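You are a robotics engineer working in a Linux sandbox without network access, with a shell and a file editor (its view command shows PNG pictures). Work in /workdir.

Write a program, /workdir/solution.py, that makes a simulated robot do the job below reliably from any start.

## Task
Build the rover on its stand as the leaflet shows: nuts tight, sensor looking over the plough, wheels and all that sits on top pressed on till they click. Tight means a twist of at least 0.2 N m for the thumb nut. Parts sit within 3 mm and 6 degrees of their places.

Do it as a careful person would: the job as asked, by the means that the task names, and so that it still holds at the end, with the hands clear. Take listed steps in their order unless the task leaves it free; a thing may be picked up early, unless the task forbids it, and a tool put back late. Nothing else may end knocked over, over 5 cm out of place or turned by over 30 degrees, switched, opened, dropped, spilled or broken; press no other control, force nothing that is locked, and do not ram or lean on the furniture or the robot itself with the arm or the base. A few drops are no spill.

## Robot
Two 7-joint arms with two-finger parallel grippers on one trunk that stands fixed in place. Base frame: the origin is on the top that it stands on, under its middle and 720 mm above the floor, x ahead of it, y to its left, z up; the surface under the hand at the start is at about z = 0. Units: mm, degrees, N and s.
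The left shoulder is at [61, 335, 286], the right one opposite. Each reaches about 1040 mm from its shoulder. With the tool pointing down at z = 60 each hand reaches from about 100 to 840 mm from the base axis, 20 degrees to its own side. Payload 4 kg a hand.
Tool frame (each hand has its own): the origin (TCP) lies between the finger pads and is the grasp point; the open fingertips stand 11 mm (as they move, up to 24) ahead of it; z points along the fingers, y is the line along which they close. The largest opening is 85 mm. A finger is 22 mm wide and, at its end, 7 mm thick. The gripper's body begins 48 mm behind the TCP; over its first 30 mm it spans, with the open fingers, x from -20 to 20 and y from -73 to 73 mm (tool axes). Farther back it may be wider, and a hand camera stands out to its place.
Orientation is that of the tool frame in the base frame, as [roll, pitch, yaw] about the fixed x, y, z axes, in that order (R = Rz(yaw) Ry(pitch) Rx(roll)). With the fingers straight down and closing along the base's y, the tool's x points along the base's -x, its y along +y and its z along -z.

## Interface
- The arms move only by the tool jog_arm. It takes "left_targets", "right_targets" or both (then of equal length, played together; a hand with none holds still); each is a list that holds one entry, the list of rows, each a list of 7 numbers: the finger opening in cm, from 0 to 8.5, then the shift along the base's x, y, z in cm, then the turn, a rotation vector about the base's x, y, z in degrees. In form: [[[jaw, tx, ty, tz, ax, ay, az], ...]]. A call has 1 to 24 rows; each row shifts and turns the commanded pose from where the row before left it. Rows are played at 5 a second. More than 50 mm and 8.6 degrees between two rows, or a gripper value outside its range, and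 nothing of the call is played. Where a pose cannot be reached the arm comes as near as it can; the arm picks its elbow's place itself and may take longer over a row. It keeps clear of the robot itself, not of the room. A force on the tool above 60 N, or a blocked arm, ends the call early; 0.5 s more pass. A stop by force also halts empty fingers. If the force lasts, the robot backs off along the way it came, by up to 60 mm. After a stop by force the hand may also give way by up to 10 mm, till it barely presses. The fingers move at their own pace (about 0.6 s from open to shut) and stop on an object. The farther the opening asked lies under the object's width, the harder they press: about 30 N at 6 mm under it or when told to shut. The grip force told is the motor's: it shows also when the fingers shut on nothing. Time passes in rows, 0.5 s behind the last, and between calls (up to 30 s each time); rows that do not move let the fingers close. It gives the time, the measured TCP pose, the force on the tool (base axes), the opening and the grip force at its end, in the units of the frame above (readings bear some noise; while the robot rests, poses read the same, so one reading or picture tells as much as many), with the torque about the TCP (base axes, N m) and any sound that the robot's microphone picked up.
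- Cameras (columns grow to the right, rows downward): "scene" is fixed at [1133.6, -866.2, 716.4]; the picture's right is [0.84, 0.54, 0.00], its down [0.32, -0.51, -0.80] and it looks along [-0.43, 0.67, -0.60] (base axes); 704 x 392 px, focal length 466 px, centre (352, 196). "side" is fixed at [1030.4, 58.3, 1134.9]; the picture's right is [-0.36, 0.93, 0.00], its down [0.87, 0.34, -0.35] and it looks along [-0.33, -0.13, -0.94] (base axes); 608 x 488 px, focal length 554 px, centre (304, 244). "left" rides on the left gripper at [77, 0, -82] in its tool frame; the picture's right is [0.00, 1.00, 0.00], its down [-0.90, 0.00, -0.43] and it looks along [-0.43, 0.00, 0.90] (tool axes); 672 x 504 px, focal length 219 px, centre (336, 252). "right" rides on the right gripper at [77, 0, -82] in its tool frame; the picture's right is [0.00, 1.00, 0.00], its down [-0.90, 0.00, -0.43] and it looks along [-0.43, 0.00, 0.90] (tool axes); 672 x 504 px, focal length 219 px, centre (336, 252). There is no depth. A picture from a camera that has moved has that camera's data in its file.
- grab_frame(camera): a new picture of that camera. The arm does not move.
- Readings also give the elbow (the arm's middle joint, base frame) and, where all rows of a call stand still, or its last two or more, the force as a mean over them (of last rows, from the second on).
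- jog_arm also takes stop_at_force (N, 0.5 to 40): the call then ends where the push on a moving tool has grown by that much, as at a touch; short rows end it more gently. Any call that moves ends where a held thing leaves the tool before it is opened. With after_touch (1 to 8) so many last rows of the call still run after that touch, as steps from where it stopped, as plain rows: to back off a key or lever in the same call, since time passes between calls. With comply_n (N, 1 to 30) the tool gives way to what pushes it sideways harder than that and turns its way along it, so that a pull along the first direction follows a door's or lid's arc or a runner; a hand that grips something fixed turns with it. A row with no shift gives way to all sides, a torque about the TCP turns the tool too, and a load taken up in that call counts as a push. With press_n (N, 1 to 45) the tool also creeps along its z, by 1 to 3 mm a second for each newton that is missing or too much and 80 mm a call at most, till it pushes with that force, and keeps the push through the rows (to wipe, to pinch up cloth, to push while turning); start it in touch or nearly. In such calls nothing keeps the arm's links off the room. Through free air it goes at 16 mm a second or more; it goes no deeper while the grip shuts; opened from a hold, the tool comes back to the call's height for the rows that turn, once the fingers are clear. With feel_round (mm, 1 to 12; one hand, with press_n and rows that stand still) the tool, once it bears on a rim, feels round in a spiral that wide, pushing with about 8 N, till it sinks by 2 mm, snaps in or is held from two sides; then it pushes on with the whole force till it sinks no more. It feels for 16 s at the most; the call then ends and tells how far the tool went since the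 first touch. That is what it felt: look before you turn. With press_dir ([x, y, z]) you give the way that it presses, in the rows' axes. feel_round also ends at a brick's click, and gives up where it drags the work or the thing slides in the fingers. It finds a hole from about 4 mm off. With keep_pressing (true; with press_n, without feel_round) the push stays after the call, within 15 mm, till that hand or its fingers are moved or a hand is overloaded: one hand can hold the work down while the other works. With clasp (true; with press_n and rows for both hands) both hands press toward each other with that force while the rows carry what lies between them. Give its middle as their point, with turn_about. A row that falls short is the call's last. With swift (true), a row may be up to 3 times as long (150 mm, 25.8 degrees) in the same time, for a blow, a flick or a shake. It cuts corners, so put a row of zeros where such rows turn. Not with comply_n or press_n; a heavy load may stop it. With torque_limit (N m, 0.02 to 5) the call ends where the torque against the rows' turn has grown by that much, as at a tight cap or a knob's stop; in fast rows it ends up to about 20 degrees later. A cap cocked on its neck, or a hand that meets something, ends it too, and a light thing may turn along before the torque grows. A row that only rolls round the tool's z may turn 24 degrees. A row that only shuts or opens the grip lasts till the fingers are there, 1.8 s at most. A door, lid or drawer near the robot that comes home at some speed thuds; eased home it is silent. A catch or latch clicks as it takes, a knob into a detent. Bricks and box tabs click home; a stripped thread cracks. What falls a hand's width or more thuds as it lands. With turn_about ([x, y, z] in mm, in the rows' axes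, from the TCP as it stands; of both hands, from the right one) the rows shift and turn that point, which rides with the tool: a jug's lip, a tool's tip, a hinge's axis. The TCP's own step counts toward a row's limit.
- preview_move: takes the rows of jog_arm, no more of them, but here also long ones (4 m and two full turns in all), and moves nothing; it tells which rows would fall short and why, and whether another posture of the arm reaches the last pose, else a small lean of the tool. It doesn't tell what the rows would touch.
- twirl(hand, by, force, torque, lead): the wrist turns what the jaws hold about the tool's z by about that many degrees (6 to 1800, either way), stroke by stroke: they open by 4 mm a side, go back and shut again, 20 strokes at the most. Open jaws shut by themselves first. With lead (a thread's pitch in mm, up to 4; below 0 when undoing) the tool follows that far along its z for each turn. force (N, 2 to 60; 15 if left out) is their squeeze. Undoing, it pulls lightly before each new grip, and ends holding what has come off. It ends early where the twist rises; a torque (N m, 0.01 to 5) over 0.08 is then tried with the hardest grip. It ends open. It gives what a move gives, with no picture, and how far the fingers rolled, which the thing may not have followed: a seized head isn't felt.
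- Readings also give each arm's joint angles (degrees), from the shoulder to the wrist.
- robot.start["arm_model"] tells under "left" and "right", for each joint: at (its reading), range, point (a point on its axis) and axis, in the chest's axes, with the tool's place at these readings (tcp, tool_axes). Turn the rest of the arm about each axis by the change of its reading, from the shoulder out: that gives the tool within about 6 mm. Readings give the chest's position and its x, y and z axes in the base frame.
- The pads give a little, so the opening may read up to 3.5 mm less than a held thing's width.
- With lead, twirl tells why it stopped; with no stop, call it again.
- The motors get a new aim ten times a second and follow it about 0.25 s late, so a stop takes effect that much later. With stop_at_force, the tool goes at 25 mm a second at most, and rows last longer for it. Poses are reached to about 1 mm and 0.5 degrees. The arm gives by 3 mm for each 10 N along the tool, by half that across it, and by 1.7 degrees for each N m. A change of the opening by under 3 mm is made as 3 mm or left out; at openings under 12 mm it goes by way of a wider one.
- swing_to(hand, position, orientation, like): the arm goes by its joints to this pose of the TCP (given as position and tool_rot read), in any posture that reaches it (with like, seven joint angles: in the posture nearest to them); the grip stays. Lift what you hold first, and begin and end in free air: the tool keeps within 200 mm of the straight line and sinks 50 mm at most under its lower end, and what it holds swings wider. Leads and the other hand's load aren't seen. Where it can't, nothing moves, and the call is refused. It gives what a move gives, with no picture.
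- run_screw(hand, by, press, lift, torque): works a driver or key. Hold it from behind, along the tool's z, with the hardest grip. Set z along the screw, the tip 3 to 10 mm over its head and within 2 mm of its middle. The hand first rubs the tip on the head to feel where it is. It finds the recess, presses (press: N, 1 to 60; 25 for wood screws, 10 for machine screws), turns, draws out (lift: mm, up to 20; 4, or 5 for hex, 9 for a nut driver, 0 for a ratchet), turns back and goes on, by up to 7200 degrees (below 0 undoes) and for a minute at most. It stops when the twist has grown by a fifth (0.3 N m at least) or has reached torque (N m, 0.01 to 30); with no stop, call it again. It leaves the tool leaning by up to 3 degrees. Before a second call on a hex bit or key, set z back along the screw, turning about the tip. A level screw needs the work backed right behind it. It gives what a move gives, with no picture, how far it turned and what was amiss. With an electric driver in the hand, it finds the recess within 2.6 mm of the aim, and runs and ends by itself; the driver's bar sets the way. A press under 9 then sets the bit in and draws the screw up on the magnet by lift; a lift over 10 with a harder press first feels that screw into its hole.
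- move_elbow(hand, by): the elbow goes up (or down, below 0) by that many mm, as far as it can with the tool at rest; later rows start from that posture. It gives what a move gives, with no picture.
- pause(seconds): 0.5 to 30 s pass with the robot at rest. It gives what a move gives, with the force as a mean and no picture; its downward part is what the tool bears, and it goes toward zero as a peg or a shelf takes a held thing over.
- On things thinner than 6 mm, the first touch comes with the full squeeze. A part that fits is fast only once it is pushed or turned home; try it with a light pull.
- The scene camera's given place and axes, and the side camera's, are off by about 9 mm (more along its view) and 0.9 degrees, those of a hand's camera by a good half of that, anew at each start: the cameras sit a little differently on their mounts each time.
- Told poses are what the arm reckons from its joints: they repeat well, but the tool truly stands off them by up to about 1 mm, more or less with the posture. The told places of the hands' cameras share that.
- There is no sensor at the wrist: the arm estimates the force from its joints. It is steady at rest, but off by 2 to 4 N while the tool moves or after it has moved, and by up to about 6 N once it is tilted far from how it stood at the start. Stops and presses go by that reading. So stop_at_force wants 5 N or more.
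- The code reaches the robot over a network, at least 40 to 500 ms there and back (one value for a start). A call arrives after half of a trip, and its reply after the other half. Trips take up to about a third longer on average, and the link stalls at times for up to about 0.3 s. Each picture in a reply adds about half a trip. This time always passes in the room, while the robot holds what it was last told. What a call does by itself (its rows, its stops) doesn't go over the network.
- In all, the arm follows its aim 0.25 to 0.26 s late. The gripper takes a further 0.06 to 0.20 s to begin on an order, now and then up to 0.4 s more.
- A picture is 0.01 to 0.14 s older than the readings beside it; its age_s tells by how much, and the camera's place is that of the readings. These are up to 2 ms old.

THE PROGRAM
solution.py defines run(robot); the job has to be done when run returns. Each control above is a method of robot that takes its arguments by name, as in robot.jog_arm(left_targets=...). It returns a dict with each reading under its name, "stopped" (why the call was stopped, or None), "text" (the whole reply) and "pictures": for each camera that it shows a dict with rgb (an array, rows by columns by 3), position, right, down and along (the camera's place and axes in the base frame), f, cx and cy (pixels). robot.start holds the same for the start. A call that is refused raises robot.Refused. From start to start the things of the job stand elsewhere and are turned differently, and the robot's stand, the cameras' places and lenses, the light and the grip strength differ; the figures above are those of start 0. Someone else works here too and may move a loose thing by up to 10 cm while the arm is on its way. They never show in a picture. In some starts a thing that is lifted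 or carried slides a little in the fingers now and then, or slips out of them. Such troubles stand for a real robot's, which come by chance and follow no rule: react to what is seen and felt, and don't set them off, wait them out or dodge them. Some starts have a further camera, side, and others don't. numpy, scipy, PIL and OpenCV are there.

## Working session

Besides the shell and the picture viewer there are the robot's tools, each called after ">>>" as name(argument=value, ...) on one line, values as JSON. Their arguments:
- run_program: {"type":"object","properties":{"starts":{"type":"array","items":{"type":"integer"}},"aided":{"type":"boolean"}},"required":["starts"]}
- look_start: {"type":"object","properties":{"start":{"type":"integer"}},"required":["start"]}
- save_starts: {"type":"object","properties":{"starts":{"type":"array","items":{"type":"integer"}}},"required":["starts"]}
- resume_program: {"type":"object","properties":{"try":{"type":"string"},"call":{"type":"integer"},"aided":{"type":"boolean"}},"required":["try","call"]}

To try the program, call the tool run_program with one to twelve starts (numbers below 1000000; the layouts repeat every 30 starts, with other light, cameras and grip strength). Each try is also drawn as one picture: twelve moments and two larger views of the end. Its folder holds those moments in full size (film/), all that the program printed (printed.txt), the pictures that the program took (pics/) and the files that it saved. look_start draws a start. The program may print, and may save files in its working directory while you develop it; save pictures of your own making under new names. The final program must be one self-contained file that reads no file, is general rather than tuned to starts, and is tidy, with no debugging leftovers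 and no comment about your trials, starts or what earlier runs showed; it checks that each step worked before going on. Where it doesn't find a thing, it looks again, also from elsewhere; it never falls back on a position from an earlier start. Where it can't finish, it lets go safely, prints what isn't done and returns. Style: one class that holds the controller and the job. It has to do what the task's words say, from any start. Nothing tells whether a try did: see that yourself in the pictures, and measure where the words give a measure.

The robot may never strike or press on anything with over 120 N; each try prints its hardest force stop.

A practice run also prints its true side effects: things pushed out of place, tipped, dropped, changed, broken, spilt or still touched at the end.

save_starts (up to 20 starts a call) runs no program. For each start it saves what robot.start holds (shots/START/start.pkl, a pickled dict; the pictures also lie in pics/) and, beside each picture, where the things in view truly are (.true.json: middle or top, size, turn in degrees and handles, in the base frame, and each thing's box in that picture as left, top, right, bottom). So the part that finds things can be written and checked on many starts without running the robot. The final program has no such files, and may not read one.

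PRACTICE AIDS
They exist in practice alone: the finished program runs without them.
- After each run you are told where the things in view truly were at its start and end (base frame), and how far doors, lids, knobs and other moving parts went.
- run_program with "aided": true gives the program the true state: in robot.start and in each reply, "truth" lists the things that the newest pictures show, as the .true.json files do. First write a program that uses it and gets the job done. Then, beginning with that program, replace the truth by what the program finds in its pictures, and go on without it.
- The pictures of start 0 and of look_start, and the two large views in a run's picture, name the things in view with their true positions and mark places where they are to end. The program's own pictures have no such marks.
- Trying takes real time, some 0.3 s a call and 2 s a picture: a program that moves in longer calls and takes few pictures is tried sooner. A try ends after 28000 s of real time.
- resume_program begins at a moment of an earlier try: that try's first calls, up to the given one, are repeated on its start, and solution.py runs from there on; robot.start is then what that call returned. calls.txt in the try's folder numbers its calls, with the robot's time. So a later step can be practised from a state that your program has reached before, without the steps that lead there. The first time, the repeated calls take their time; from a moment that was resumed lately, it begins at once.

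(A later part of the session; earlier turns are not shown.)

```bash
cd /workdir; wc -l src/*.py dev/*.py; cat mk.sh; cat src/s1_geometry.py; cat src/s2_parts.py
```

```text
   180 src/s1_geometry.py
   188 src/s2_parts.py
   144 src/s3_vision.py
   246 src/s4_search.py
   230 src/s5_plan.py
   593 src/s6_job.py
    60 dev/L.py
    45 dev/ba.py
    90 dev/base.py
    20 dev/e1.py
    17 dev/e2.py
    42 dev/e3.py
    28 dev/e4.py
    36 dev/e5.py
    26 dev/e6.py
    26 dev/e7.py
    40 dev/e8.py
    18 dev/e9.py
   440 dev/ed1.py
    31 dev/fit2.py
    17 dev/fit3.py
    50 dev/fitm.py
    51 dev/geom.py
    19 dev/leaf.py
    13 dev/rep.py
    27 dev/sharp.py
  1581 dev/sol.py
    25 dev/sum.py
    18 dev/t1.py
    17 dev/t10.py
    24 dev/t11.py
    21 dev/t12.py
    32 dev/t13.py
     6 dev/t2.py
    30 dev/t3.py
    13 dev/t4.py
    19 dev/t5.py
    12 dev/t6.py
    25 dev/t7.py
    19 dev/t8.py
     5 dev/t9.py
    45 dev/u.py
    22 dev/v1.py
    81 dev/wrap.py
  4672 total
#!/bin/bash
cd /workdir; cat src/s*.py "$@" > solution.py; python -c "import solution" ; rm -f log.txt
"""Builds the rover on its stand, step by step as the leaflet shows.

Every thing is modelled as a few coloured convex prisms. The hand cameras find the things by
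their colours and measure them by their edges; a planner picks the hand and the grip that suit
both the place where a part lies and its seat. Units are mm, degrees and N; poses are 4 x 4.
"""
from functools import lru_cache
from itertools import product
from types import SimpleNamespace as Record

import cv2
import numpy as np
from numpy.linalg import inv, norm
from scipy.optimize import least_squares
from scipy.spatial.distance import cdist
from scipy.spatial.transform import Rotation

# ---------------------------------------------------------------------------------- geometry

UP = np.array([0.0, 0.0, 1.0])
SIDES = (-1, 1)
BLACK, PALE, BLUE, RED, GREEN, YELLOW, METAL, ANY = range(8)


def altered(record, **changes):
    return Record(**{**vars(record), **changes})


def pose(at=(0, 0, 0), **turns):
    """The frame at a place, turned about its own axes in the order given."""
    frame = np.eye(4)
    for axis, angle in turns.items():
        i, j = ("xyz".index(axis) + np.array([1, 2])) % 3
        c, s = np.cos(np.radians(angle)), np.sin(np.radians(angle))
        frame[:, [i, j]] = frame[:, [i, j]] @ [[c, -s], [s, c]]
    frame[:3, 3] = at
    return frame


def motion(step):
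    """The pose for a shift and a rotation vector."""
    frame = pose(step[:3])
    frame[:3, :3] = Rotation.from_rotvec(step[3:6], degrees=True).as_matrix()
    return frame


def shifted(frame, shift):
    return pose(shift) @ frame


def turned(frame, turn):
    """The pose, turned on the spot by a rotation vector."""
    return motion(np.r_[frame[:3, 3], turn]) @ shifted(frame, -frame[:3, 3])


def turn_of(frame):
    return Rotation.from_matrix(frame[:3, :3]).as_rotvec(degrees=True)


def angle_between(a, b):
    return np.degrees(np.arccos(np.clip(a @ b, -1, 1)))


def carry(frame, points):
    return np.asarray(points, float) @ frame[:3, :3].T + frame[:3, 3]


def unit(vectors):
    return vectors / np.maximum(norm(vectors, axis=-1, keepdims=True), 1e-9)


def span(extent):
    return (-extent, extent) if np.isscalar(extent) else extent


def prism(colour, section, extent, axis=2, smooth=False, solid=True, edged=True):
    """A convex section drawn out along an axis; one that isn't solid only marks its far rim."""
    corners = np.array([np.roll([a, b, c], axis + 1) for c in span(extent) for a, b in section])
    return Record(colour=colour, corners=corners * 1.0, smooth=smooth, solid=solid, edged=edged)


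def box(colour, x, y, z, **options):
    (x0, x1), (y0, y1) = span(x), span(y)
    return prism(colour, [(x0, y0), (x1, y0), (x1, y1), (x0, y1)], z, **options)


def rod(colour, radius, extent, at=(0, 0), **options):
    count = 8 if radius < 5 else 14 if radius < 10 else 24
    angles = (np.arange(count) + 0.5) * 2 * np.pi / count
    radius *= np.pi / count / np.sin(np.pi / count)
    section = np.c_[np.cos(angles), np.sin(angles)] * radius + at
    return prism(colour, section, extent, smooth=True, **options)


def hole(radius, level, at=(0, 0), facing=1, axis=2):
    return rod(ANY, radius, (level - facing, level), at, axis=axis, solid=False)


def faces_of(corners):
    """The outward planes of a prism: its sides, then its two ends."""
    count = len(corners) // 2
    axis, rim = corners[count] - corners[0], corners[:count]
    normals = unit(np.vstack([np.cross(np.roll(rim, -1, 0) - rim, axis), axis, axis]))
    origins = np.vstack([rim, corners[0], corners[count]])
    normals *= np.sign(((origins - corners.mean(0)) * normals).sum(1))[:, None]
    return np.c_[normals, -(normals * origins).sum(1)]


def bulk_of(prisms):
    """What the tests for touching and hiding need of some prisms."""
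    faces = [faces_of(p.corners) for p in prisms if p.solid]
    corners = np.vstack([p.corners for p in prisms])
    middle = (corners.min(0) + corners.max(0)) / 2
    return Record(prisms=prisms, walls=np.vstack(faces), corners=corners, middle=middle,
                  firsts=np.cumsum([0] + [len(f) for f in faces[:-1]]),
                  radius=norm(corners - middle, axis=1).max())


def distance_to(shape, points):
    """How far points lie outside a shape; inside it is below zero."""
    heights = shape.walls[:, :3] @ points.T + shape.walls[:, 3:]
    return np.min([part.max(0) for part in np.split(heights, shape.firsts[1:])], 0)


def hidden_by(shape, eye, points):
    start = (shape.walls[:, :3] @ eye + shape.walls[:, 3] + 0.05).astype("f4")
    end = (points @ shape.walls[:, :3].T + shape.walls[:, 3] + 0.05).astype("f4")
    with np.errstate(all="ignore"):
        crossing = start / (start - end)
    enters = np.where(start > 0, np.where(end > 0, 2, crossing), 0)
    leaves = np.where((start <= 0) & (end > 0), crossing, 1)
    return (np.maximum.reduceat(enters, shape.firsts, 1)
            < np.minimum.reduceat(leaves, shape.firsts, 1)).any(1)


def skin_of(corners, spacing):
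    """Points all over a prism, and the number of the face that each lies on."""
    count = len(corners) // 2
    ends = [list(range(count)), list(range(count, 2 * count))]
    sides = [[i, (i + 1) % count, (i + 1) % count + count, i + count] for i in range(count)]
    points, faces = [], []
    for face, ring in enumerate(sides + ends):
        for k in range(1, len(ring) - 1):
            origin = corners[ring[0]]
            legs = corners[ring[k:k + 2]] - origin
            share = norm(np.cross(*legs)) / 2 / spacing ** 2
            number = int(share + len(points) * 0.618 % 1)
            mix = (np.arange(number)[:, None] + len(faces) + 1) * [0.7549, 0.5698] % 1
            points.append(origin + np.where(mix.sum(1, keepdims=True) > 1, 1 - mix, mix) @ legs)
            faces += [face] * number
    return np.vstack(points), faces


def shape_of(prisms, spacing=2.5):
    """Prisms with their edges and with coloured points on their outside."""
    shape = bulk_of(prisms)
    planes, edges, skin = np.empty((0, 4)), [], []
    for p in prisms:
        n, first, faces = len(p.corners) // 2, len(planes), faces_of(p.corners)
        planes = np.vstack([planes, faces])
        for i in range(n if p.edged else 0):
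            j = (i + 1) % n
            kinds = [(i + n, j + n, i, n + 1, True), (i, j, i, n, True),
                     (j, j + n, i, j, not p.smooth)]
            for a, b, f, g, sharp in kinds if p.solid else [(i + n, j + n, n + 1, n + 1, True)]:
                edges.append((p.corners[a], p.corners[b] - p.corners[a],
                              (first + f, first + g), sharp))
        if p.solid:
            points, on = skin_of(p.corners, spacing)
            skin.append(np.c_[points, faces[on, :3], np.full(len(on), p.colour)])
    skin = np.vstack(skin)
    skin = skin[distance_to(shape, skin[:, :3] + 0.2 * skin[:, 3:6]) > 0.1]
    shape.points, shape.normals, shape.colours = skin[:, :3], skin[:, 3:6], skin[:, 6].astype(int)
    shape.starts, shape.runs, shape.between, shape.sharp = map(np.array, zip(*edges))
    shape.planes = planes
    cloud = np.vstack([shape.corners, shape.points])
    shape.cloud = cloud[np.unique(cloud // (2 * spacing), axis=0, return_index=True)[1]]
    return shape


# ------------------------------------------------------------------------------------ things


def chassis_prisms():
    """The chassis on its stand: origin on the table, x to the front."""
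    prisms = [box(PALE, 109.6, 61.7, (26.6, 30.6)), box(ANY, 110, 45, (0, 26), edged=False),
              rod(BLACK, 7.9, (30.6, 50.1), (-98.1, 0)), hole(3.2, 50.1, (-98.1, 0)),
              box(BLACK, (90.4, 106), 15.7, (30.6, 50.1))]
    for s in SIDES:
        prisms += [box(BLACK, (s * 45, s * 79), 4.7, (30.6, 48.2)),
                   rod(METAL, 3, (48.2, 75), (s * 62, 0)),
                   box(BLACK, 25.7, (s * 45.1, s * 47.8), (30.6, 42.4)),
                   box(METAL, 40, (s * 58.4, s * 62), (30.6, 42.2)),
                   rod(METAL, 6.1, (30.6, 34.7), (98.1, s * 44.1)),
                   rod(METAL, 3, (34.7, 46.1), (98.1, s * 44.1)),
                   box(ANY, 21.9, (s * 62.5, s * 66), (0, 31.8), edged=False),
                   box(ANY, (s * 110.2, s * 114.4), 29.9, (0, 31.8), edged=False)]
    for s, t in product(SIDES, SIDES):
        prisms += [box(BLACK, (s * 23.1, s * 25.7), (t * 16.3, t * 45.1), (30.6, 42.4)),
                   rod(METAL, 4.5, (30.6, 66.4), (s * 16, t * 53.1)),
                   rod(METAL, 3, (66.4, 73.1), (s * 16, t * 53.1))]
        for side in SIDES:
            cradle, wall = s * 62 + side * np.array([[13.1, 17.5], [5.9, 22]])
            prisms += [box(BLACK, cradle, (t * 4.7, t * 12.9), (30.6, 44.4)),
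                       box(BLACK, cradle, (t * 48.1, t * 58.2), (30.6, 44.4)),
                       box(METAL, wall, (t * 58.2, t * 62), (30.6, 47.7))]
    return prisms


def clamp_prisms():
    legs = [box(BLUE, (s * 12.9, s * 17), (t * 18.6, t * 44), (0, 10.5))
            for s, t in product(SIDES, SIDES)]
    return [box(BLUE, 17, 44, (10.3, 17.9)), hole(3.8, 17.9)] + legs


def deck_prisms():
    prisms = [box(BLUE, 27.2, 61, (0, 6.2))]
    for s in SIDES:
        prisms += [box(BLACK, (s * 23.8, s * 27.6), 40.8, (6.2, 14.2)),
                   box(BLACK, 27.6, (s * 36.6, s * 40.8), (6.2, 14.2))]
        prisms += [hole(4, level, (s * 16, t * 53.4), facing)
                   for t in SIDES for level, facing in ((6.2, 1), (0, -1))]
    return prisms


def plough_prisms():
    prisms = [box(PALE, 1.9, 58.6, (0, 34.4))]
    for s in SIDES:
        wing = [(-1.9, s * 58.6), (1.9, s * 58.2), (13.3, s * 83.2), (9.9, s * 84.8)]
        prisms += [prism(PALE, wing, (0, 34.4)),
                   box(PALE, (-28.3, -1.5), (s * 34.9, s * 52.9), (14.9, 22.4)),
                   hole(3.4, 22.4, (-18.8, s * 44)), hole(3.4, 14.9, (-18.8, s * 44), -1)]
    return prisms


SHAPES = {
    "chassis": shape_of(chassis_prisms()),
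    "leaflet": shape_of([prism(PALE, [(3, 0), (276, -158), (3, -158)], 210, axis=1)], 7),
    "motor": shape_of([rod(BLACK, 12.2, (-25.6, -20.1), axis=1),
                       rod(METAL, 12.2, (-20.1, 4.8), axis=1),
                       rod(YELLOW, 12.3, (4.8, 25.6), axis=1), rod(ANY, 3.5, (25.6, 31.4), axis=1),
                       rod(METAL, 2, (31.4, 46), axis=1)], 2),
    "clamp": shape_of(clamp_prisms()),
    "nut": shape_of([rod(BLACK, 13.5, (4.9, 14.8)), rod(METAL, 7, (0, 4.9)),
                     hole(3.4, 14.8), hole(3.4, 0, facing=-1)], 1.5),
    "wheel": shape_of([rod(BLACK, 28.8, 10.3, axis=1), rod(PALE, 22.3, 11, axis=1),
                       rod(BLUE, 7.6, (11, 12), axis=1), hole(3.4, -11, facing=-1, axis=1)]),
    "battery": shape_of([box(YELLOW, 21.7, 43.6, (0.5, 25.4)), box(PALE, 16, 35.4, (25.4, 26.3))]),
    "deck": shape_of(deck_prisms()),
    "controller": shape_of([box(GREEN, 22.8, 35.7, (0, 24.3)),
                            box(ANY, (-4.6, 17), (-4.8, 30.4), (24.3, 24.6))]),
    "plough": shape_of(plough_prisms()),
    "mast": shape_of([rod(BLACK, 6.8, (23.3, 49.5)), rod(PALE, 2.1, (49.5, 124)),
                      rod(ANY, 2.8, (8, 23.3), edged=False),
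                      prism(RED, [(2, 92), (2, 121.6), (44, 107.5)], 0.6, axis=0)], 1.5),
    "sensor": shape_of([box(RED, 6.7, 21.6, (15.7, 38)), box(ANY, 2.1, 10, (0, 15.7))]
                       + [rod(METAL, 7.7, (6.7, 14.3), (s * 11.8, 26.4), axis=0) for s in SIDES],
                       2),
    "motor rack": shape_of([box(PALE, 30, 27, (0, 4))]
                           + [box(PALE, (s * 13, s * 16), (t * 18, t * 24), (4, 14))
                              for s, t in product(SIDES, SIDES)]),
    "wheel rack": shape_of([box(PALE, 40, 18, (0, 4)), box(PALE, 24, 12, (4, 10)),
                            box(PALE, 16, 16, (4, 16))]),
    "mast rack": shape_of([box(PALE, (-19, 63), 26, (0, 22.4))]),
    "plough rack": shape_of([box(PALE, (-8, 14), 85, (0, 3.5)), box(PALE, (-30, -8), 54, (0, 18))]
                            + [rod(ANY, 3, (18, 26), (-18.8, s * 44), edged=False) for s in SIDES]),
}


def turns(axis, count):
    return [pose(**{axis: 360 * k / count}) for k in range(count)]


def hold(at, width, bite, cost=0, skews=(0,), **closing):
    """A place to grip a part: the fingers close along the x of a frame there.

    The fingertips reach past that place by the bite. Fingers that come askew by one of the
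    skews turn the part square to themselves as they close.
    """
    return Record(frame=pose(at, **closing), width=width, bite=bite, cost=cost, skews=skews)


def part(seats, entry, holds, rests, alike=(np.eye(4),), way=-UP, clicks=True, racked=0,
         marked=False, slack=0):
    """How a kind of part is handled.

    seats: its poses on the chassis. way, entry: the direction in its own frame and the length
    of the move that puts it there. alike: the turns that leave it the same. rests: the ways in
    which it can lie besides upright. racked: how far a rack lifts it off the table. marked: the
    turns that leave it the same change its look. slack: how far over its seat a push leaves it.
    """
    return Record(seats=seats, entry=entry, holds=holds, rests=rests, alike=np.array(alike),
                  way=np.array(way, float), clicks=clicks, racked=racked, marked=marked,
                  slack=slack)


def on_axles(y):
    return [pose((62 * s, y * t, 42.3), z=90 - 90 * t) for s, t in product(SIDES, SIDES)]


OVER, ON_SIDE, ON_END = pose(y=180), pose(y=90), pose(x=90)
ASKEW = (0, -15, 15, -30, 30, -42, 42)

# In the order of the leaflet's steps.
PARTS = {
    "motor": part(on_axles(31.5), 18,
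                  [hold((0, y, 0), 25, bite, abs(y) / 3 + 9 - bite)
                   for y in (0, -8, 8) for bite in (9, 5)],
                  [ON_END], turns("y", 24), clicks=False, racked=4),
    "clamp": part([pose((62 * s, 0, 45)) for s in SIDES], 20,
                  [hold((0, y, 14), 34, 9, abs(y) / 8, (0,) if y else ASKEW)
                   for y in (0, -22, 22, -38, 38)]
                  + [hold((8, 30 * s, 9), 18, 9, 8, y=90) for s in SIDES],
                  [OVER, ON_SIDE, ON_END], turns("z", 2), clicks=False),
    "nut": part([pose((62 * s, 0, 63)) for s in SIDES], 12, [hold((0, 0, 10), 28, 5.5)],
                [OVER, ON_SIDE], turns("z", 12), clicks=False, slack=6),
    "wheel": part(on_axles(73.9), 15, [hold((0, 0, 0), 57.6, 11), hold((0, 0, 0), 57.6, 5, 3)],
                  [ON_END, pose(x=-90)], turns("y", 24), way=(0, -1, 0), racked=4.5),
    "battery": part([pose((0, 0, 30.6))], 12,
                    [hold((0, y, 20), 44, bite, abs(y) / 5 + (7 - bite) / 2)
                     for y in (0, -28, 28) for bite in (6, 3.5)]
                    + [hold((0, 0, 16), 44, 8, 1, ASKEW), hold((0, 0, 13), 26, 4, 8, y=90)],
                    [OVER, ON_SIDE, ON_END], turns("z", 2), clicks=False),
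    "deck": part([pose((0, 0, 66.4))], 7,
                 [hold((0, y, 8), 55, 5, abs(y) / 8, (0,) if y else ASKEW)
                  for y in (0, -22, 22, -45, 45)],
                 [OVER], turns("z", 2)),
    "controller": part([pose((0, 0, 72.3))], 8,
                       [hold((0, y, 17), 46, 6, abs(y) / 6, (0,) if y else ASKEW)
                        for y in (0, -22, 22)]
                       + [hold((0, 0, 17), 72, 6, 4, z=90), hold((0, 0, 12), 24, 4, 8, y=90)],
                       [OVER, ON_SIDE, ON_END], turns("z", 2), marked=True),
    "plough": part([pose((116.9, 0, 19.7))], 12,
                   [hold((0, 0, 27), 4, 8), hold((0, 0, 31), 4, 3.4, 1)]
                   + [hold((0, 27 * s, 29), 4, 5, 6) for s in SIDES]
                   + [hold((-16, 44 * s, 19), 18, 7, 10, z=90) for s in SIDES],
                   [pose(y=angle) for angle in (-34, -115, 90, 180)], racked=3.5),
    "sensor": part([pose((98.1, 0, 35.2))], 16,
                   [hold((0, 0, 27), 44, 7, z=90), hold((3.6, 0, 29), 20.6, 6, 3)],
                   [OVER, ON_SIDE, pose(y=-90), ON_END, pose(x=-90)], racked=7),
    "mast": part([pose((-98.1, 0, 27))], 18,
                 [hold((0, 0, 72), 4, 11), hold((0, 0, 39), 13.6, 8, 1),
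                  hold((0, 0, 39), 13.6, 8, 2, z=90), hold((0, 0, 72), 4, 11, 4, z=90)],
                 [pose(y=95), pose(y=-95)], racked=8),
}


def fingertip(opening):
    """How far the fingertips stand ahead of the TCP."""
    return np.sqrt(57.15 ** 2 - (opening / 2 - 5.7) ** 2) - 32.9


@lru_cache(maxsize=None)
def gripper(opening):
    """The hand with its camera and wrist, in the tool frame."""
    y, tip = opening / 2, fingertip(opening)
    prisms = [rod(ANY, 46, (-310, -80)), box(ANY, (30, 104), 27, (-150, -70)),
              prism(ANY, [(-48, -16), (-48, 16), (-80, 40), (-80, -40)], 38, axis=1)]
    for s in SIDES:
        pad = [(y, tip), (y + 7, tip), (y + 8, tip - 38), (y, tip - 38)]
        back = [(y + 7, tip - 4), (y + 14, tip - 4), (y + 18, tip - 30), (y + 7, tip - 30)]
        knuckle = [(y + 7, tip - 14), (y + 14, tip - 16), (y + 31, tip - 48), (y + 2, tip - 48)]
        links = [(y + 3, tip - 42), (y + 31, tip - 50), (max(y + 31, 63), tip - 100), (10, -78)]
        prisms += [prism(ANY, np.array(section) * [s, 1], half, axis=0)
                   for section, half in ((pad, 11), (back, 7.5), (knuckle, 13), (links, 20))]
    return bulk_of(prisms)
```

```bash
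cd /workdir; cat src/s6_job.py | head -420
```

```text
# --------------------------------------------------------------------------------------- job

# Where a hand looks from: x, y outward from the chassis, z and yaw.
SURVEY = [(470, 380, 230, 20), (560, 170, 240, 50), (660, 20, 220, 90), (740, 170, 220, 135),
          (640, 340, 240, 170), (480, 400, 230, 110)]
EASIEST_FIRST = ("battery", "deck", "controller", "clamp", "wheel", "mast", "sensor", "motor",
                 "nut", "plough")
SPARE_MOVES = 10


class RoverBuilder:
    """The controller and the job. A step that goes wrong raises RuntimeError."""

    def __init__(self, robot):
        self.robot, self.state = robot, robot.start
        self.hand, self.opening = "right", WIDE
        self.mounts = {hand: np.eye(4) for hand in HANDS}
        self.chassis = self.load = None
        self.fixtures, self.loose, self.built, self.shunned = [], [], [], []
        self.rover = SHAPES["chassis"]
        self.clicked = False

    # ---- moving

    def call(self, control, **arguments):
        """Runs a control, notes a click or the loss of the load, and gives why it stopped."""
        try:
            self.state = getattr(self.robot, control)(**arguments)
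        except self.robot.Refused as refusal:
            raise RuntimeError(f"{control} was refused: {refusal}") from refusal
        self.clicked |= any(sound in str(self.state.get("heard")) for sound in ("snap", "click"))
        if self.load and self.reading("width") < 0.4 * self.load.width:
            lost, self.load = self.load, None
            lost.thing.pose, lost.thing.lost = self.tool() @ lost.frame, True
            raise RuntimeError(f"the {lost.thing.kind} slipped out of the fingers")
        return self.state["stopped"]

    def reading(self, name, hand=None):
        return np.array(self.state[f"{hand or self.hand}_{name}"], float)

    def tool(self, hand=None):
        roll, pitch, yaw = self.reading("tool_rot", hand)
        return pose(self.reading("position", hand), z=yaw, y=pitch, x=roll)

    def play(self, step, count, **options):
        row = [self.opening / 10, *map(float, step)]
        for done in range(0, count, 24):
            rows = {f"{self.hand}_targets": [[row] * min(24, count - done)]}
            if self.call("jog_arm", **rows, **options):
                break
        return self.state["stopped"]

    def jog(self, goal, pace=30, **options):
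        """Moves the tool in a straight line, by so many mm a row; gives why it stopped early."""
        tool = self.tool()
        shift, turn = goal[:3, 3] - tool[:3, 3], turn_of(goal @ inv(tool))
        count = int(max(norm(shift) / pace, norm(turn) / 5)) + 1
        return self.play(np.r_[shift / 10, turn] / count, count, **options)

    def move(self, goal, **options):
        if self.jog(goal, **options):
            raise RuntimeError(f"the {self.hand} hand met something on its way")

    def ease(self, goal):
        """Moves slowly, feeling for anything in the way."""
        self.move(goal, pace=4.5, stop_at_force=9)

    def settle(self, goal):
        for _ in range(3):
            error = inv(self.tool()) @ goal
            if norm(error[:3, 3]) > 0.25 or norm(turn_of(error)) > 0.4:
                self.move(goal, pace=10)

    def open_to(self, opening, shift=0):
        self.opening = float(min(opening, WIDE))
        self.play(np.r_[self.tool()[:3, 1] * shift / 10, 0, 0, 0], 1)

    def press(self, way, force, **options):
        return self.play(np.zeros(6), 6, press_n=force, press_dir=way.tolist(), **options)

    def things(self, but=()):
        every = ([self.chassis] if self.chassis else []) + self.fixtures + self.built + self.loose
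        return [t for t in every if not t.lost and all(t is not other for other in but)]

    def raised(self, tool, height):
        """A tool pose lifted to a height at least, and drawn in as far as the arm needs."""
        tool = shifted(tool, max(0, height - tool[2, 3]) * UP)
        wrist = wrist_of(self.hand, tool)
        excess = norm(wrist[:2]) - np.sqrt(723 ** 2 - wrist[2] ** 2)
        return shifted(tool, -max(excess, 0) * unit(wrist * [1, 1, 0]))

    def swing_margin(self, room, first, last):
        """By how much arm, hand and load clear everything between two postures."""
        bodies, margins = [(gripper(round(float(self.reading("width")))), np.eye(4))], []
        if self.load:
            bodies.append((SHAPES[self.load.thing.kind], self.load.frame))
        for joints in np.linspace(first, last, int(max(abs(last - first)) / 3) + 2):
            points, tool = arm_of(self.hand, joints)
            margins.append(arm_margin(room, self.hand, points))
            for shape, frame in bodies:
                margins += [gap_to(shape, carry(inv(tool @ frame), room.cloud), 25) - 20,
                            carry(tool @ frame, shape.corners)[:, 2].min() - 75]
        return min(margins)

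    def travel(self, goal):
        """Swings the hand to a pose, rising first as far as the things on the way demand."""
        room, routes = room_of(self.things([self.load and self.load.thing])), []
        idle = OTHER[self.hand]
        room.arms[idle] = arm_of(idle, self.reading("joint angles", idle))[0]
        now, usual = self.reading("joint angles"), joints_for(self.hand, self.tool())
        for height in (0, 120, 150, 180, 220, 270, 330, 400):
            ends = [self.raised(frame, height) for frame in (self.tool(), goal)]
            first, last = (joints_for(self.hand, frame) for frame in ends)
            if last is not None:
                first = now if first is None or usual is None or max(abs(first - usual)) > 60 \
                    else now + first - usual
                margin = self.swing_margin(room, first, last)
                routes.append(Record(ends=ends, joints=last, cost=round(-margin)))
                if margin >= 0:
                    break
        route = cheapest(routes)
        if not route or route.cost > 14:
            raise RuntimeError(f"the {self.hand} hand can't get there")
        if norm(route.ends[0] - self.tool()) > 1:
            self.move(route.ends[0])
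        angles = Rotation.from_matrix(goal[:3, :3]).as_euler("xyz", degrees=True)
        if self.call("swing_to", hand=self.hand, position=route.ends[1][:3, 3].tolist(),
                     orientation=angles.tolist(), like=route.joints.tolist()):
            raise RuntimeError(f"the {self.hand} arm was stopped in its swing")
        return route.ends[1]

    def use(self, hand):
        """Goes on with this hand, once the other is out of its way."""
        if hand != self.hand:
            self.park()
            self.hand = hand

    def park(self):
        self.travel(parking(self.hand))
        if self.opening < WIDE:
            self.open_to(WIDE)

    # ---- looking

    def look(self):
        picture = self.robot.grab_frame(camera=self.hand)["pictures"][self.hand]
        return view_of(picture, self.mounts[self.hand], self.tool(), float(self.reading("width")))

    def look_from(self, spots):
        """Views from those of some places and yaws that the hand reaches, leaning if it must."""
        room, views = room_of(self.things()), []
        for at, yaw in spots:
            outward = unit(np.cross(at - shoulder_of(self.hand), UP))
            for lean in range(0, 41, 10):
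                tool = turned(pointing_down(at, yaw), lean * outward)
                joints = joints_for(self.hand, tool)
                if joints is not None and self.swing_margin(room, joints, joints) >= 0:
                    self.travel(tool)
                    views.append(self.look())
                    break
        return views

    def survey(self, middle, rise):
        """Each hand's views of its half of the table."""
        views = {}
        for hand in (self.hand, OTHER[self.hand]):
            self.use(hand)
            side = HANDS[hand]
            views[hand] = self.look_from([((x - rise, middle + side * y, z + rise), side * yaw)
                                          for x, y, z, yaw in SURVEY])
        return views

    def take_stock(self):
        """Finds the chassis, calibrates the hand cameras on it and finds all other things."""
        views = [view_of(picture, np.eye(4), self.tool(name), WIDE) if name in HANDS
                 else view_of(picture) for name, picture in self.state["pictures"].items()]
        rough = find_chassis(views)
        self.use(OTHER[self.hand])
        for rise in (0, 25, -15):
            seen = self.survey(0 if rough is None else rough[1, 3], rise)
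            rough, views = find_chassis(seen["left"] + seen["right"]), []
            if rough is None:
                continue
            mounts = {hand: mount_error(self.rover, rough, nearest_views(own, rough[:3, 3], 6))
                      for hand, own in seen.items()}
            if all(mount is not None for mount in mounts.values()):
                break
        else:
            raise RuntimeError("the chassis wasn't found")
        self.mounts = mounts
        views = [altered(v, pose=v.told @ mounts[hand]) for hand in HANDS for v in seen[hand]]
        showing = nearest_views(views, rough[:3, 3], 10)
        self.chassis = best_of(sighting("chassis", rough @ turn, showing, (9, 9, 0, 0, 0, 4))
                               for turn in turns("z", 2))
        views = [without(view, [self.chassis]) for view in views]
        middle = self.chassis.pose[:3, 3]
        self.fixtures = find_leaflet(views, self.chassis)
        views = [without(view, self.fixtures) for view in views]
        space = colour_space(views, middle, (400, 680))
        for kind in EASIEST_FIRST:
            self.loose += search(kind, attitudes(kind), space, views, self.things(),
                                 len(PARTS[kind].seats))
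        others = [t for t in self.things() if t.kind != "plough"]
        self.fixtures += search("plough rack", [turns("z", 48)], space, views, others, 1,
                                (5, 5, 0, 0, 0, 6))
        for thing in self.loose:
            if thing.kind in ("motor", "wheel", "mast") and thing.pose[2, 2] > 0.95:
                heading = np.degrees(np.arctan2(-thing.pose[0, 1], thing.pose[1, 1]))
                self.fixtures.append(altered(thing, kind=f"{thing.kind} rack",
                                             pose=pose(thing.pose[:3, 3] * [1, 1, 0], z=heading)))

    def missing(self, kind):
        return len(PARTS[kind].seats) - sum(thing.kind == kind for thing in self.things())

    def review(self, views, middle, reach):
        """Checks the loose parts within reach of a point, and searches there for missing ones."""
        solid = [t for t in self.things(self.loose) if "rack" not in t.kind]
        views = [without(view, solid) for view in views]
        for thing in self.loose:
            showing = nearest_views(views, middle_of(thing))
            if showing and not thing.lost and all(abs(middle_of(thing) - middle)[:2] < reach):
                showing = [altered(view, screens=self.neighbours(thing)) for view in showing]
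                seen = sighting(thing.kind, thing.pose, showing, (3, 3, 1, 2, 2, 4))
                thing.pose, thing.lost = seen.pose, seen.match < FAIR
        kinds = [kind for kind in EASIEST_FIRST if self.missing(kind)]
        space = kinds and colour_space(views, middle, np.add(reach, 80))
        for kind in kinds:
            known = [t for t in self.things() if "rack" not in t.kind]
            found = search(kind, attitudes(kind), space, views, known, self.missing(kind))
            self.loose += [thing for thing in found if thing.match > FAIR]
        self.loose = [t for t in self.loose if not t.lost or self.missing(t.kind)]

    def neighbours(self, thing):
        reach = SHAPES[thing.kind].radius + 60
        return [t for t in self.things([thing]) if "rack" not in t.kind
                and norm(middle_of(t) - middle_of(thing)) < SHAPES[t.kind].radius + reach]

    def look_around(self, point, height):
        if norm((point - shoulder_of(self.hand))[:2]) > 720:
            self.use("left" if point[1] > 0 else "right")
        self.open_to(WIDE)
        side = HANDS[self.hand]
        return self.look_from([((max(point[0] + x, 420), point[1] + side * y, height), side * yaw)
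                               for x, y, yaw in ((-70, -10, 90), (60, -10, 120), (0, 110, 150))])

    def recover_missing(self, kind):
        """Looks for missing parts where they were last, then all over the table."""
        for thing in [t for t in self.loose if t.lost and t.kind == kind]:
            point = middle_of(thing) * [1, 1, 0]
            self.review(self.look_around(point, 190), point, (150, 150))
        middle = self.chassis.pose[:3, 3]
        for rise in (0, 30):
            if self.missing(kind):
                seen = self.survey(middle[1], rise)
                self.review(seen["left"] + seen["right"], middle, (330, 600))

    def measure_load(self, view):
        """Finds how the load sits in the fingers, also where it has slid."""
        load, tool = self.load, self.tool()
        kind, frame = load.thing.kind, tool @ load.frame
        seen = sighting(kind, frame, [view], (4, 1, 0.2, 0.7, 2, 0.7), axes=tool)
        slid = sighting(kind, frame, [view], (9, 1, 9, 1, 14, 1), axes=tool,
                        reaches=(16, 6, 2.5, 2, 1.5))
        if slid.match > seen.match + 0.1:
            seen = slid
        load.frame, load.thing.pose = inv(tool) @ seen.pose, seen.pose

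    def measure_seat(self, goal):
        """Where a pose on the chassis lies for this hand, by one picture of load and rover."""
        view = self.look()
        self.measure_load(altered(view, screens=[self.chassis] + self.built))
        frame, share = fit(self.rover, self.chassis.pose, [without(view, [self.load.thing], 2)],
                           (3, 3, 2, 0.5, 0.5, 1.2), (7, 2.5, 2, 1.5))
        return frame @ inv(self.chassis.pose) @ goal if share > DOUBTFUL else goal

    def is_seated(self, thing, views):
        """Whether the views show a mounted part in its seat."""
        frame, _ = fit(self.rover, self.chassis.pose, views, (3, 3, 2, 0.5, 0.5, 1.2))
        goal = frame @ inv(self.chassis.pose) @ thing.pose
        screens = [altered(t, pose=goal @ inv(thing.pose) @ t.pose) for t in self.neighbours(thing)]
        seen = sighting(thing.kind, goal, [altered(view, screens=screens) for view in views],
                        (2, 2, 2, 3, 3, 3), reaches=(4, 2.5, 2, 1.5))
        return (seen.match > FAIR and twist_between(thing.kind, seen.pose, goal) < 6
                and norm(middle_of(seen) - middle_of(altered(thing, pose=goal))) < 3)

    def note_built(self, things):
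        self.built = things
        self.rover = shape_of(SHAPES["chassis"].prisms + [
            altered(p, corners=carry(inv(self.chassis.pose) @ thing.pose, p.corners))
            for thing in things for p in SHAPES[thing.kind].prisms], 8)

    def confirm(self, thing, views):
        """Checks a mounted part, in doubt from all sides; one that is amiss counts as lost."""
        if not (self.is_seated(thing, views)
                or self.is_seated(thing, self.look_around(middle_of(thing), 190))):
            self.note_built([t for t in self.built if t is not thing])
            self.loose.append(altered(thing, lost=True))
            raise RuntimeError(f"the {thing.kind} doesn't sit in its place")

    # ---- handling

    def approach(self, plan):
        """Looks at a part from close by and brings the fingers over it; gives the tool's aim."""
        thing = plan.thing
        self.use(plan.hand)
        hover = thing.pose @ plan.grip.aim @ pose(-HOVER * UP)
        self.travel(hover)
        self.opening = WIDE
        self.move(hover)
        view = altered(self.look(), screens=self.neighbours(thing))
        seen = sighting(thing.kind, thing.pose, [view], (4, 4, 0.3, 0.5, 0.5, 5))
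        thing.lost = True
        if seen.match < FAIR:
            raise RuntimeError(f"the {thing.kind} isn't where it was")
        thing.pose = levelled(seen.pose)
        aim = thing.pose @ plan.grip.aim @ pose((0, plan.take.shift, 0))
        self.opening = float(plan.take.opening)
        self.move(aim @ pose(-(HOVER - 10) * UP))
        return aim

    def pick(self, plan):
        """Grips a part and lifts it."""
        thing, aim = plan.thing, self.approach(plan)
        self.ease(aim)
        self.settle(aim)
        self.open_to(0, -plan.take.shift)
        self.play(np.zeros(6), 1)
        width = float(self.reading("width"))
        if abs(width - plan.grip.width) > 3:
            self.open_to(max(width + 8, plan.take.opening))
            raise RuntimeError(f"the fingers missed the {thing.kind}")
        thing.lost = False
        self.load = Record(thing=thing, frame=inv(plan.grip.frame), width=width, home=thing.pose)
        self.move(shifted(self.tool(), 25 * UP), pace=8)
        self.move(shifted(self.tool(), (HOVER - 25) * UP))

    def drag(self, plan):
        """Slides a part over the table with the fingertips on its top."""
        shift = (plan.goal - plan.thing.pose)[:3, 3]
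        aim = self.approach(plan)
        self.ease(aim @ pose(-7 * UP))
        self.jog(aim @ pose(3 * UP), pace=2, stop_at_force=5)
        self.jog(shifted(self.tool(), shift), pace=4, press_n=7, press_dir=(-UP).tolist())
        plan.thing.pose = plan.goal
        self.move(self.tool() @ pose(-HOVER * UP), pace=15)

    def tool_for(self, frame):
        """The tool pose that puts the load at a pose."""
        return frame @ inv(self.load.frame)

    def let_go(self, fingers):
        self.load = None
        self.open_to(fingers.opening, fingers.shift)
        self.move(self.tool() @ pose(-HOVER * UP), pace=15)

    def insert(self, plan):
        """Brings the load into its seat and presses it home."""
        traits = PARTS[plan.thing.kind]
        way = (self.chassis.pose @ plan.seat)[:3, :3] @ traits.way
        ahead = -(traits.entry + 5) * way
        self.travel(self.tool_for(shifted(plan.goal, ahead + 40 * UP)))
        for _ in range(3):
            goal = self.measure_seat(plan.goal)
            entry = self.tool_for(shifted(goal, ahead))
            self.move(shifted(entry, max(0, min(40, self.tool()[2, 3] - entry[2, 3])) * UP))
            self.ease(entry)
            goal = self.measure_seat(plan.goal)
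            self.settle(self.tool_for(shifted(goal, ahead)))
            self.clicked = False
            self.jog(self.tool_for(shifted(goal, 2 * way)), pace=2, stop_at_force=6)
            short = (goal - self.tool() @ self.load.frame)[:3, 3] @ way - traits.slack
            if not self.clicked and (traits.clicks or short > 1.5):
                self.press(way, 25 if traits.clicks else 10, feel_round=3)
            goal = self.measure_seat(plan.goal)
            error = norm((goal - self.load.thing.pose)[:3, 3]) - traits.slack
            if traits.clicks and not self.clicked and error < 5:
                self.press(way, 35)
            if (self.clicked and error < 6) if traits.clicks else error < 3:
                return goal
            self.move(shifted(self.tool(), ahead), pace=8)
        raise RuntimeError(f"the {plan.thing.kind} doesn't go into its seat")

    def tighten(self, stud):
        """Runs the nut down its stud till the twist shows that it is tight."""
        self.open_to(38)
        tool = self.tool()
        upright = turned(tool, np.degrees(np.cross(tool[:3, 2], -UP)))
        self.settle(shifted(upright, (stud - tool[:3, 3]) * [1, 1, 0]))
        for _ in range(6):
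            stopped = self.call("twirl", hand=self.hand, by=720, force=20, torque=0.35, lead=1)
            if "torque asked" in str(stopped):
                return
        raise RuntimeError("the nut doesn't get tight")

    def mount(self, plan):
        """Seats the load, lets go of it and checks it."""
        thing, goal = plan.thing, self.insert(plan)
        self.load, thing.lost = None, True
        if thing.kind == "nut":
            self.tighten(goal[:3, 3])
        self.loose = [t for t in self.loose if t is not thing]
        self.note_built(self.built + [altered(thing, pose=plan.goal, seat=plan.seat, lost=False)])
        self.let_go(plan.put)
        self.open_to(WIDE)
        self.confirm(self.built[-1], [self.look()])

    def set_down(self, goal, fingers):
        """Puts the load down."""
        self.travel(self.tool_for(shifted(goal, HOVER * UP)))
        self.measure_load(self.look())
        self.ease(self.tool_for(shifted(goal, 25 * UP)))
        self.ease(self.tool_for(shifted(goal, 6 * UP)))
        self.jog(self.tool_for(shifted(goal, -2 * UP)), pace=2, stop_at_force=5)
        self.load.thing.pose = goal
        self.let_go(fingers)

    # ---- choosing

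    def free_seats(self, kind):
        return [s for s in PARTS[kind].seats if not any(np.allclose(s, t.seat) for t in self.built)]
```

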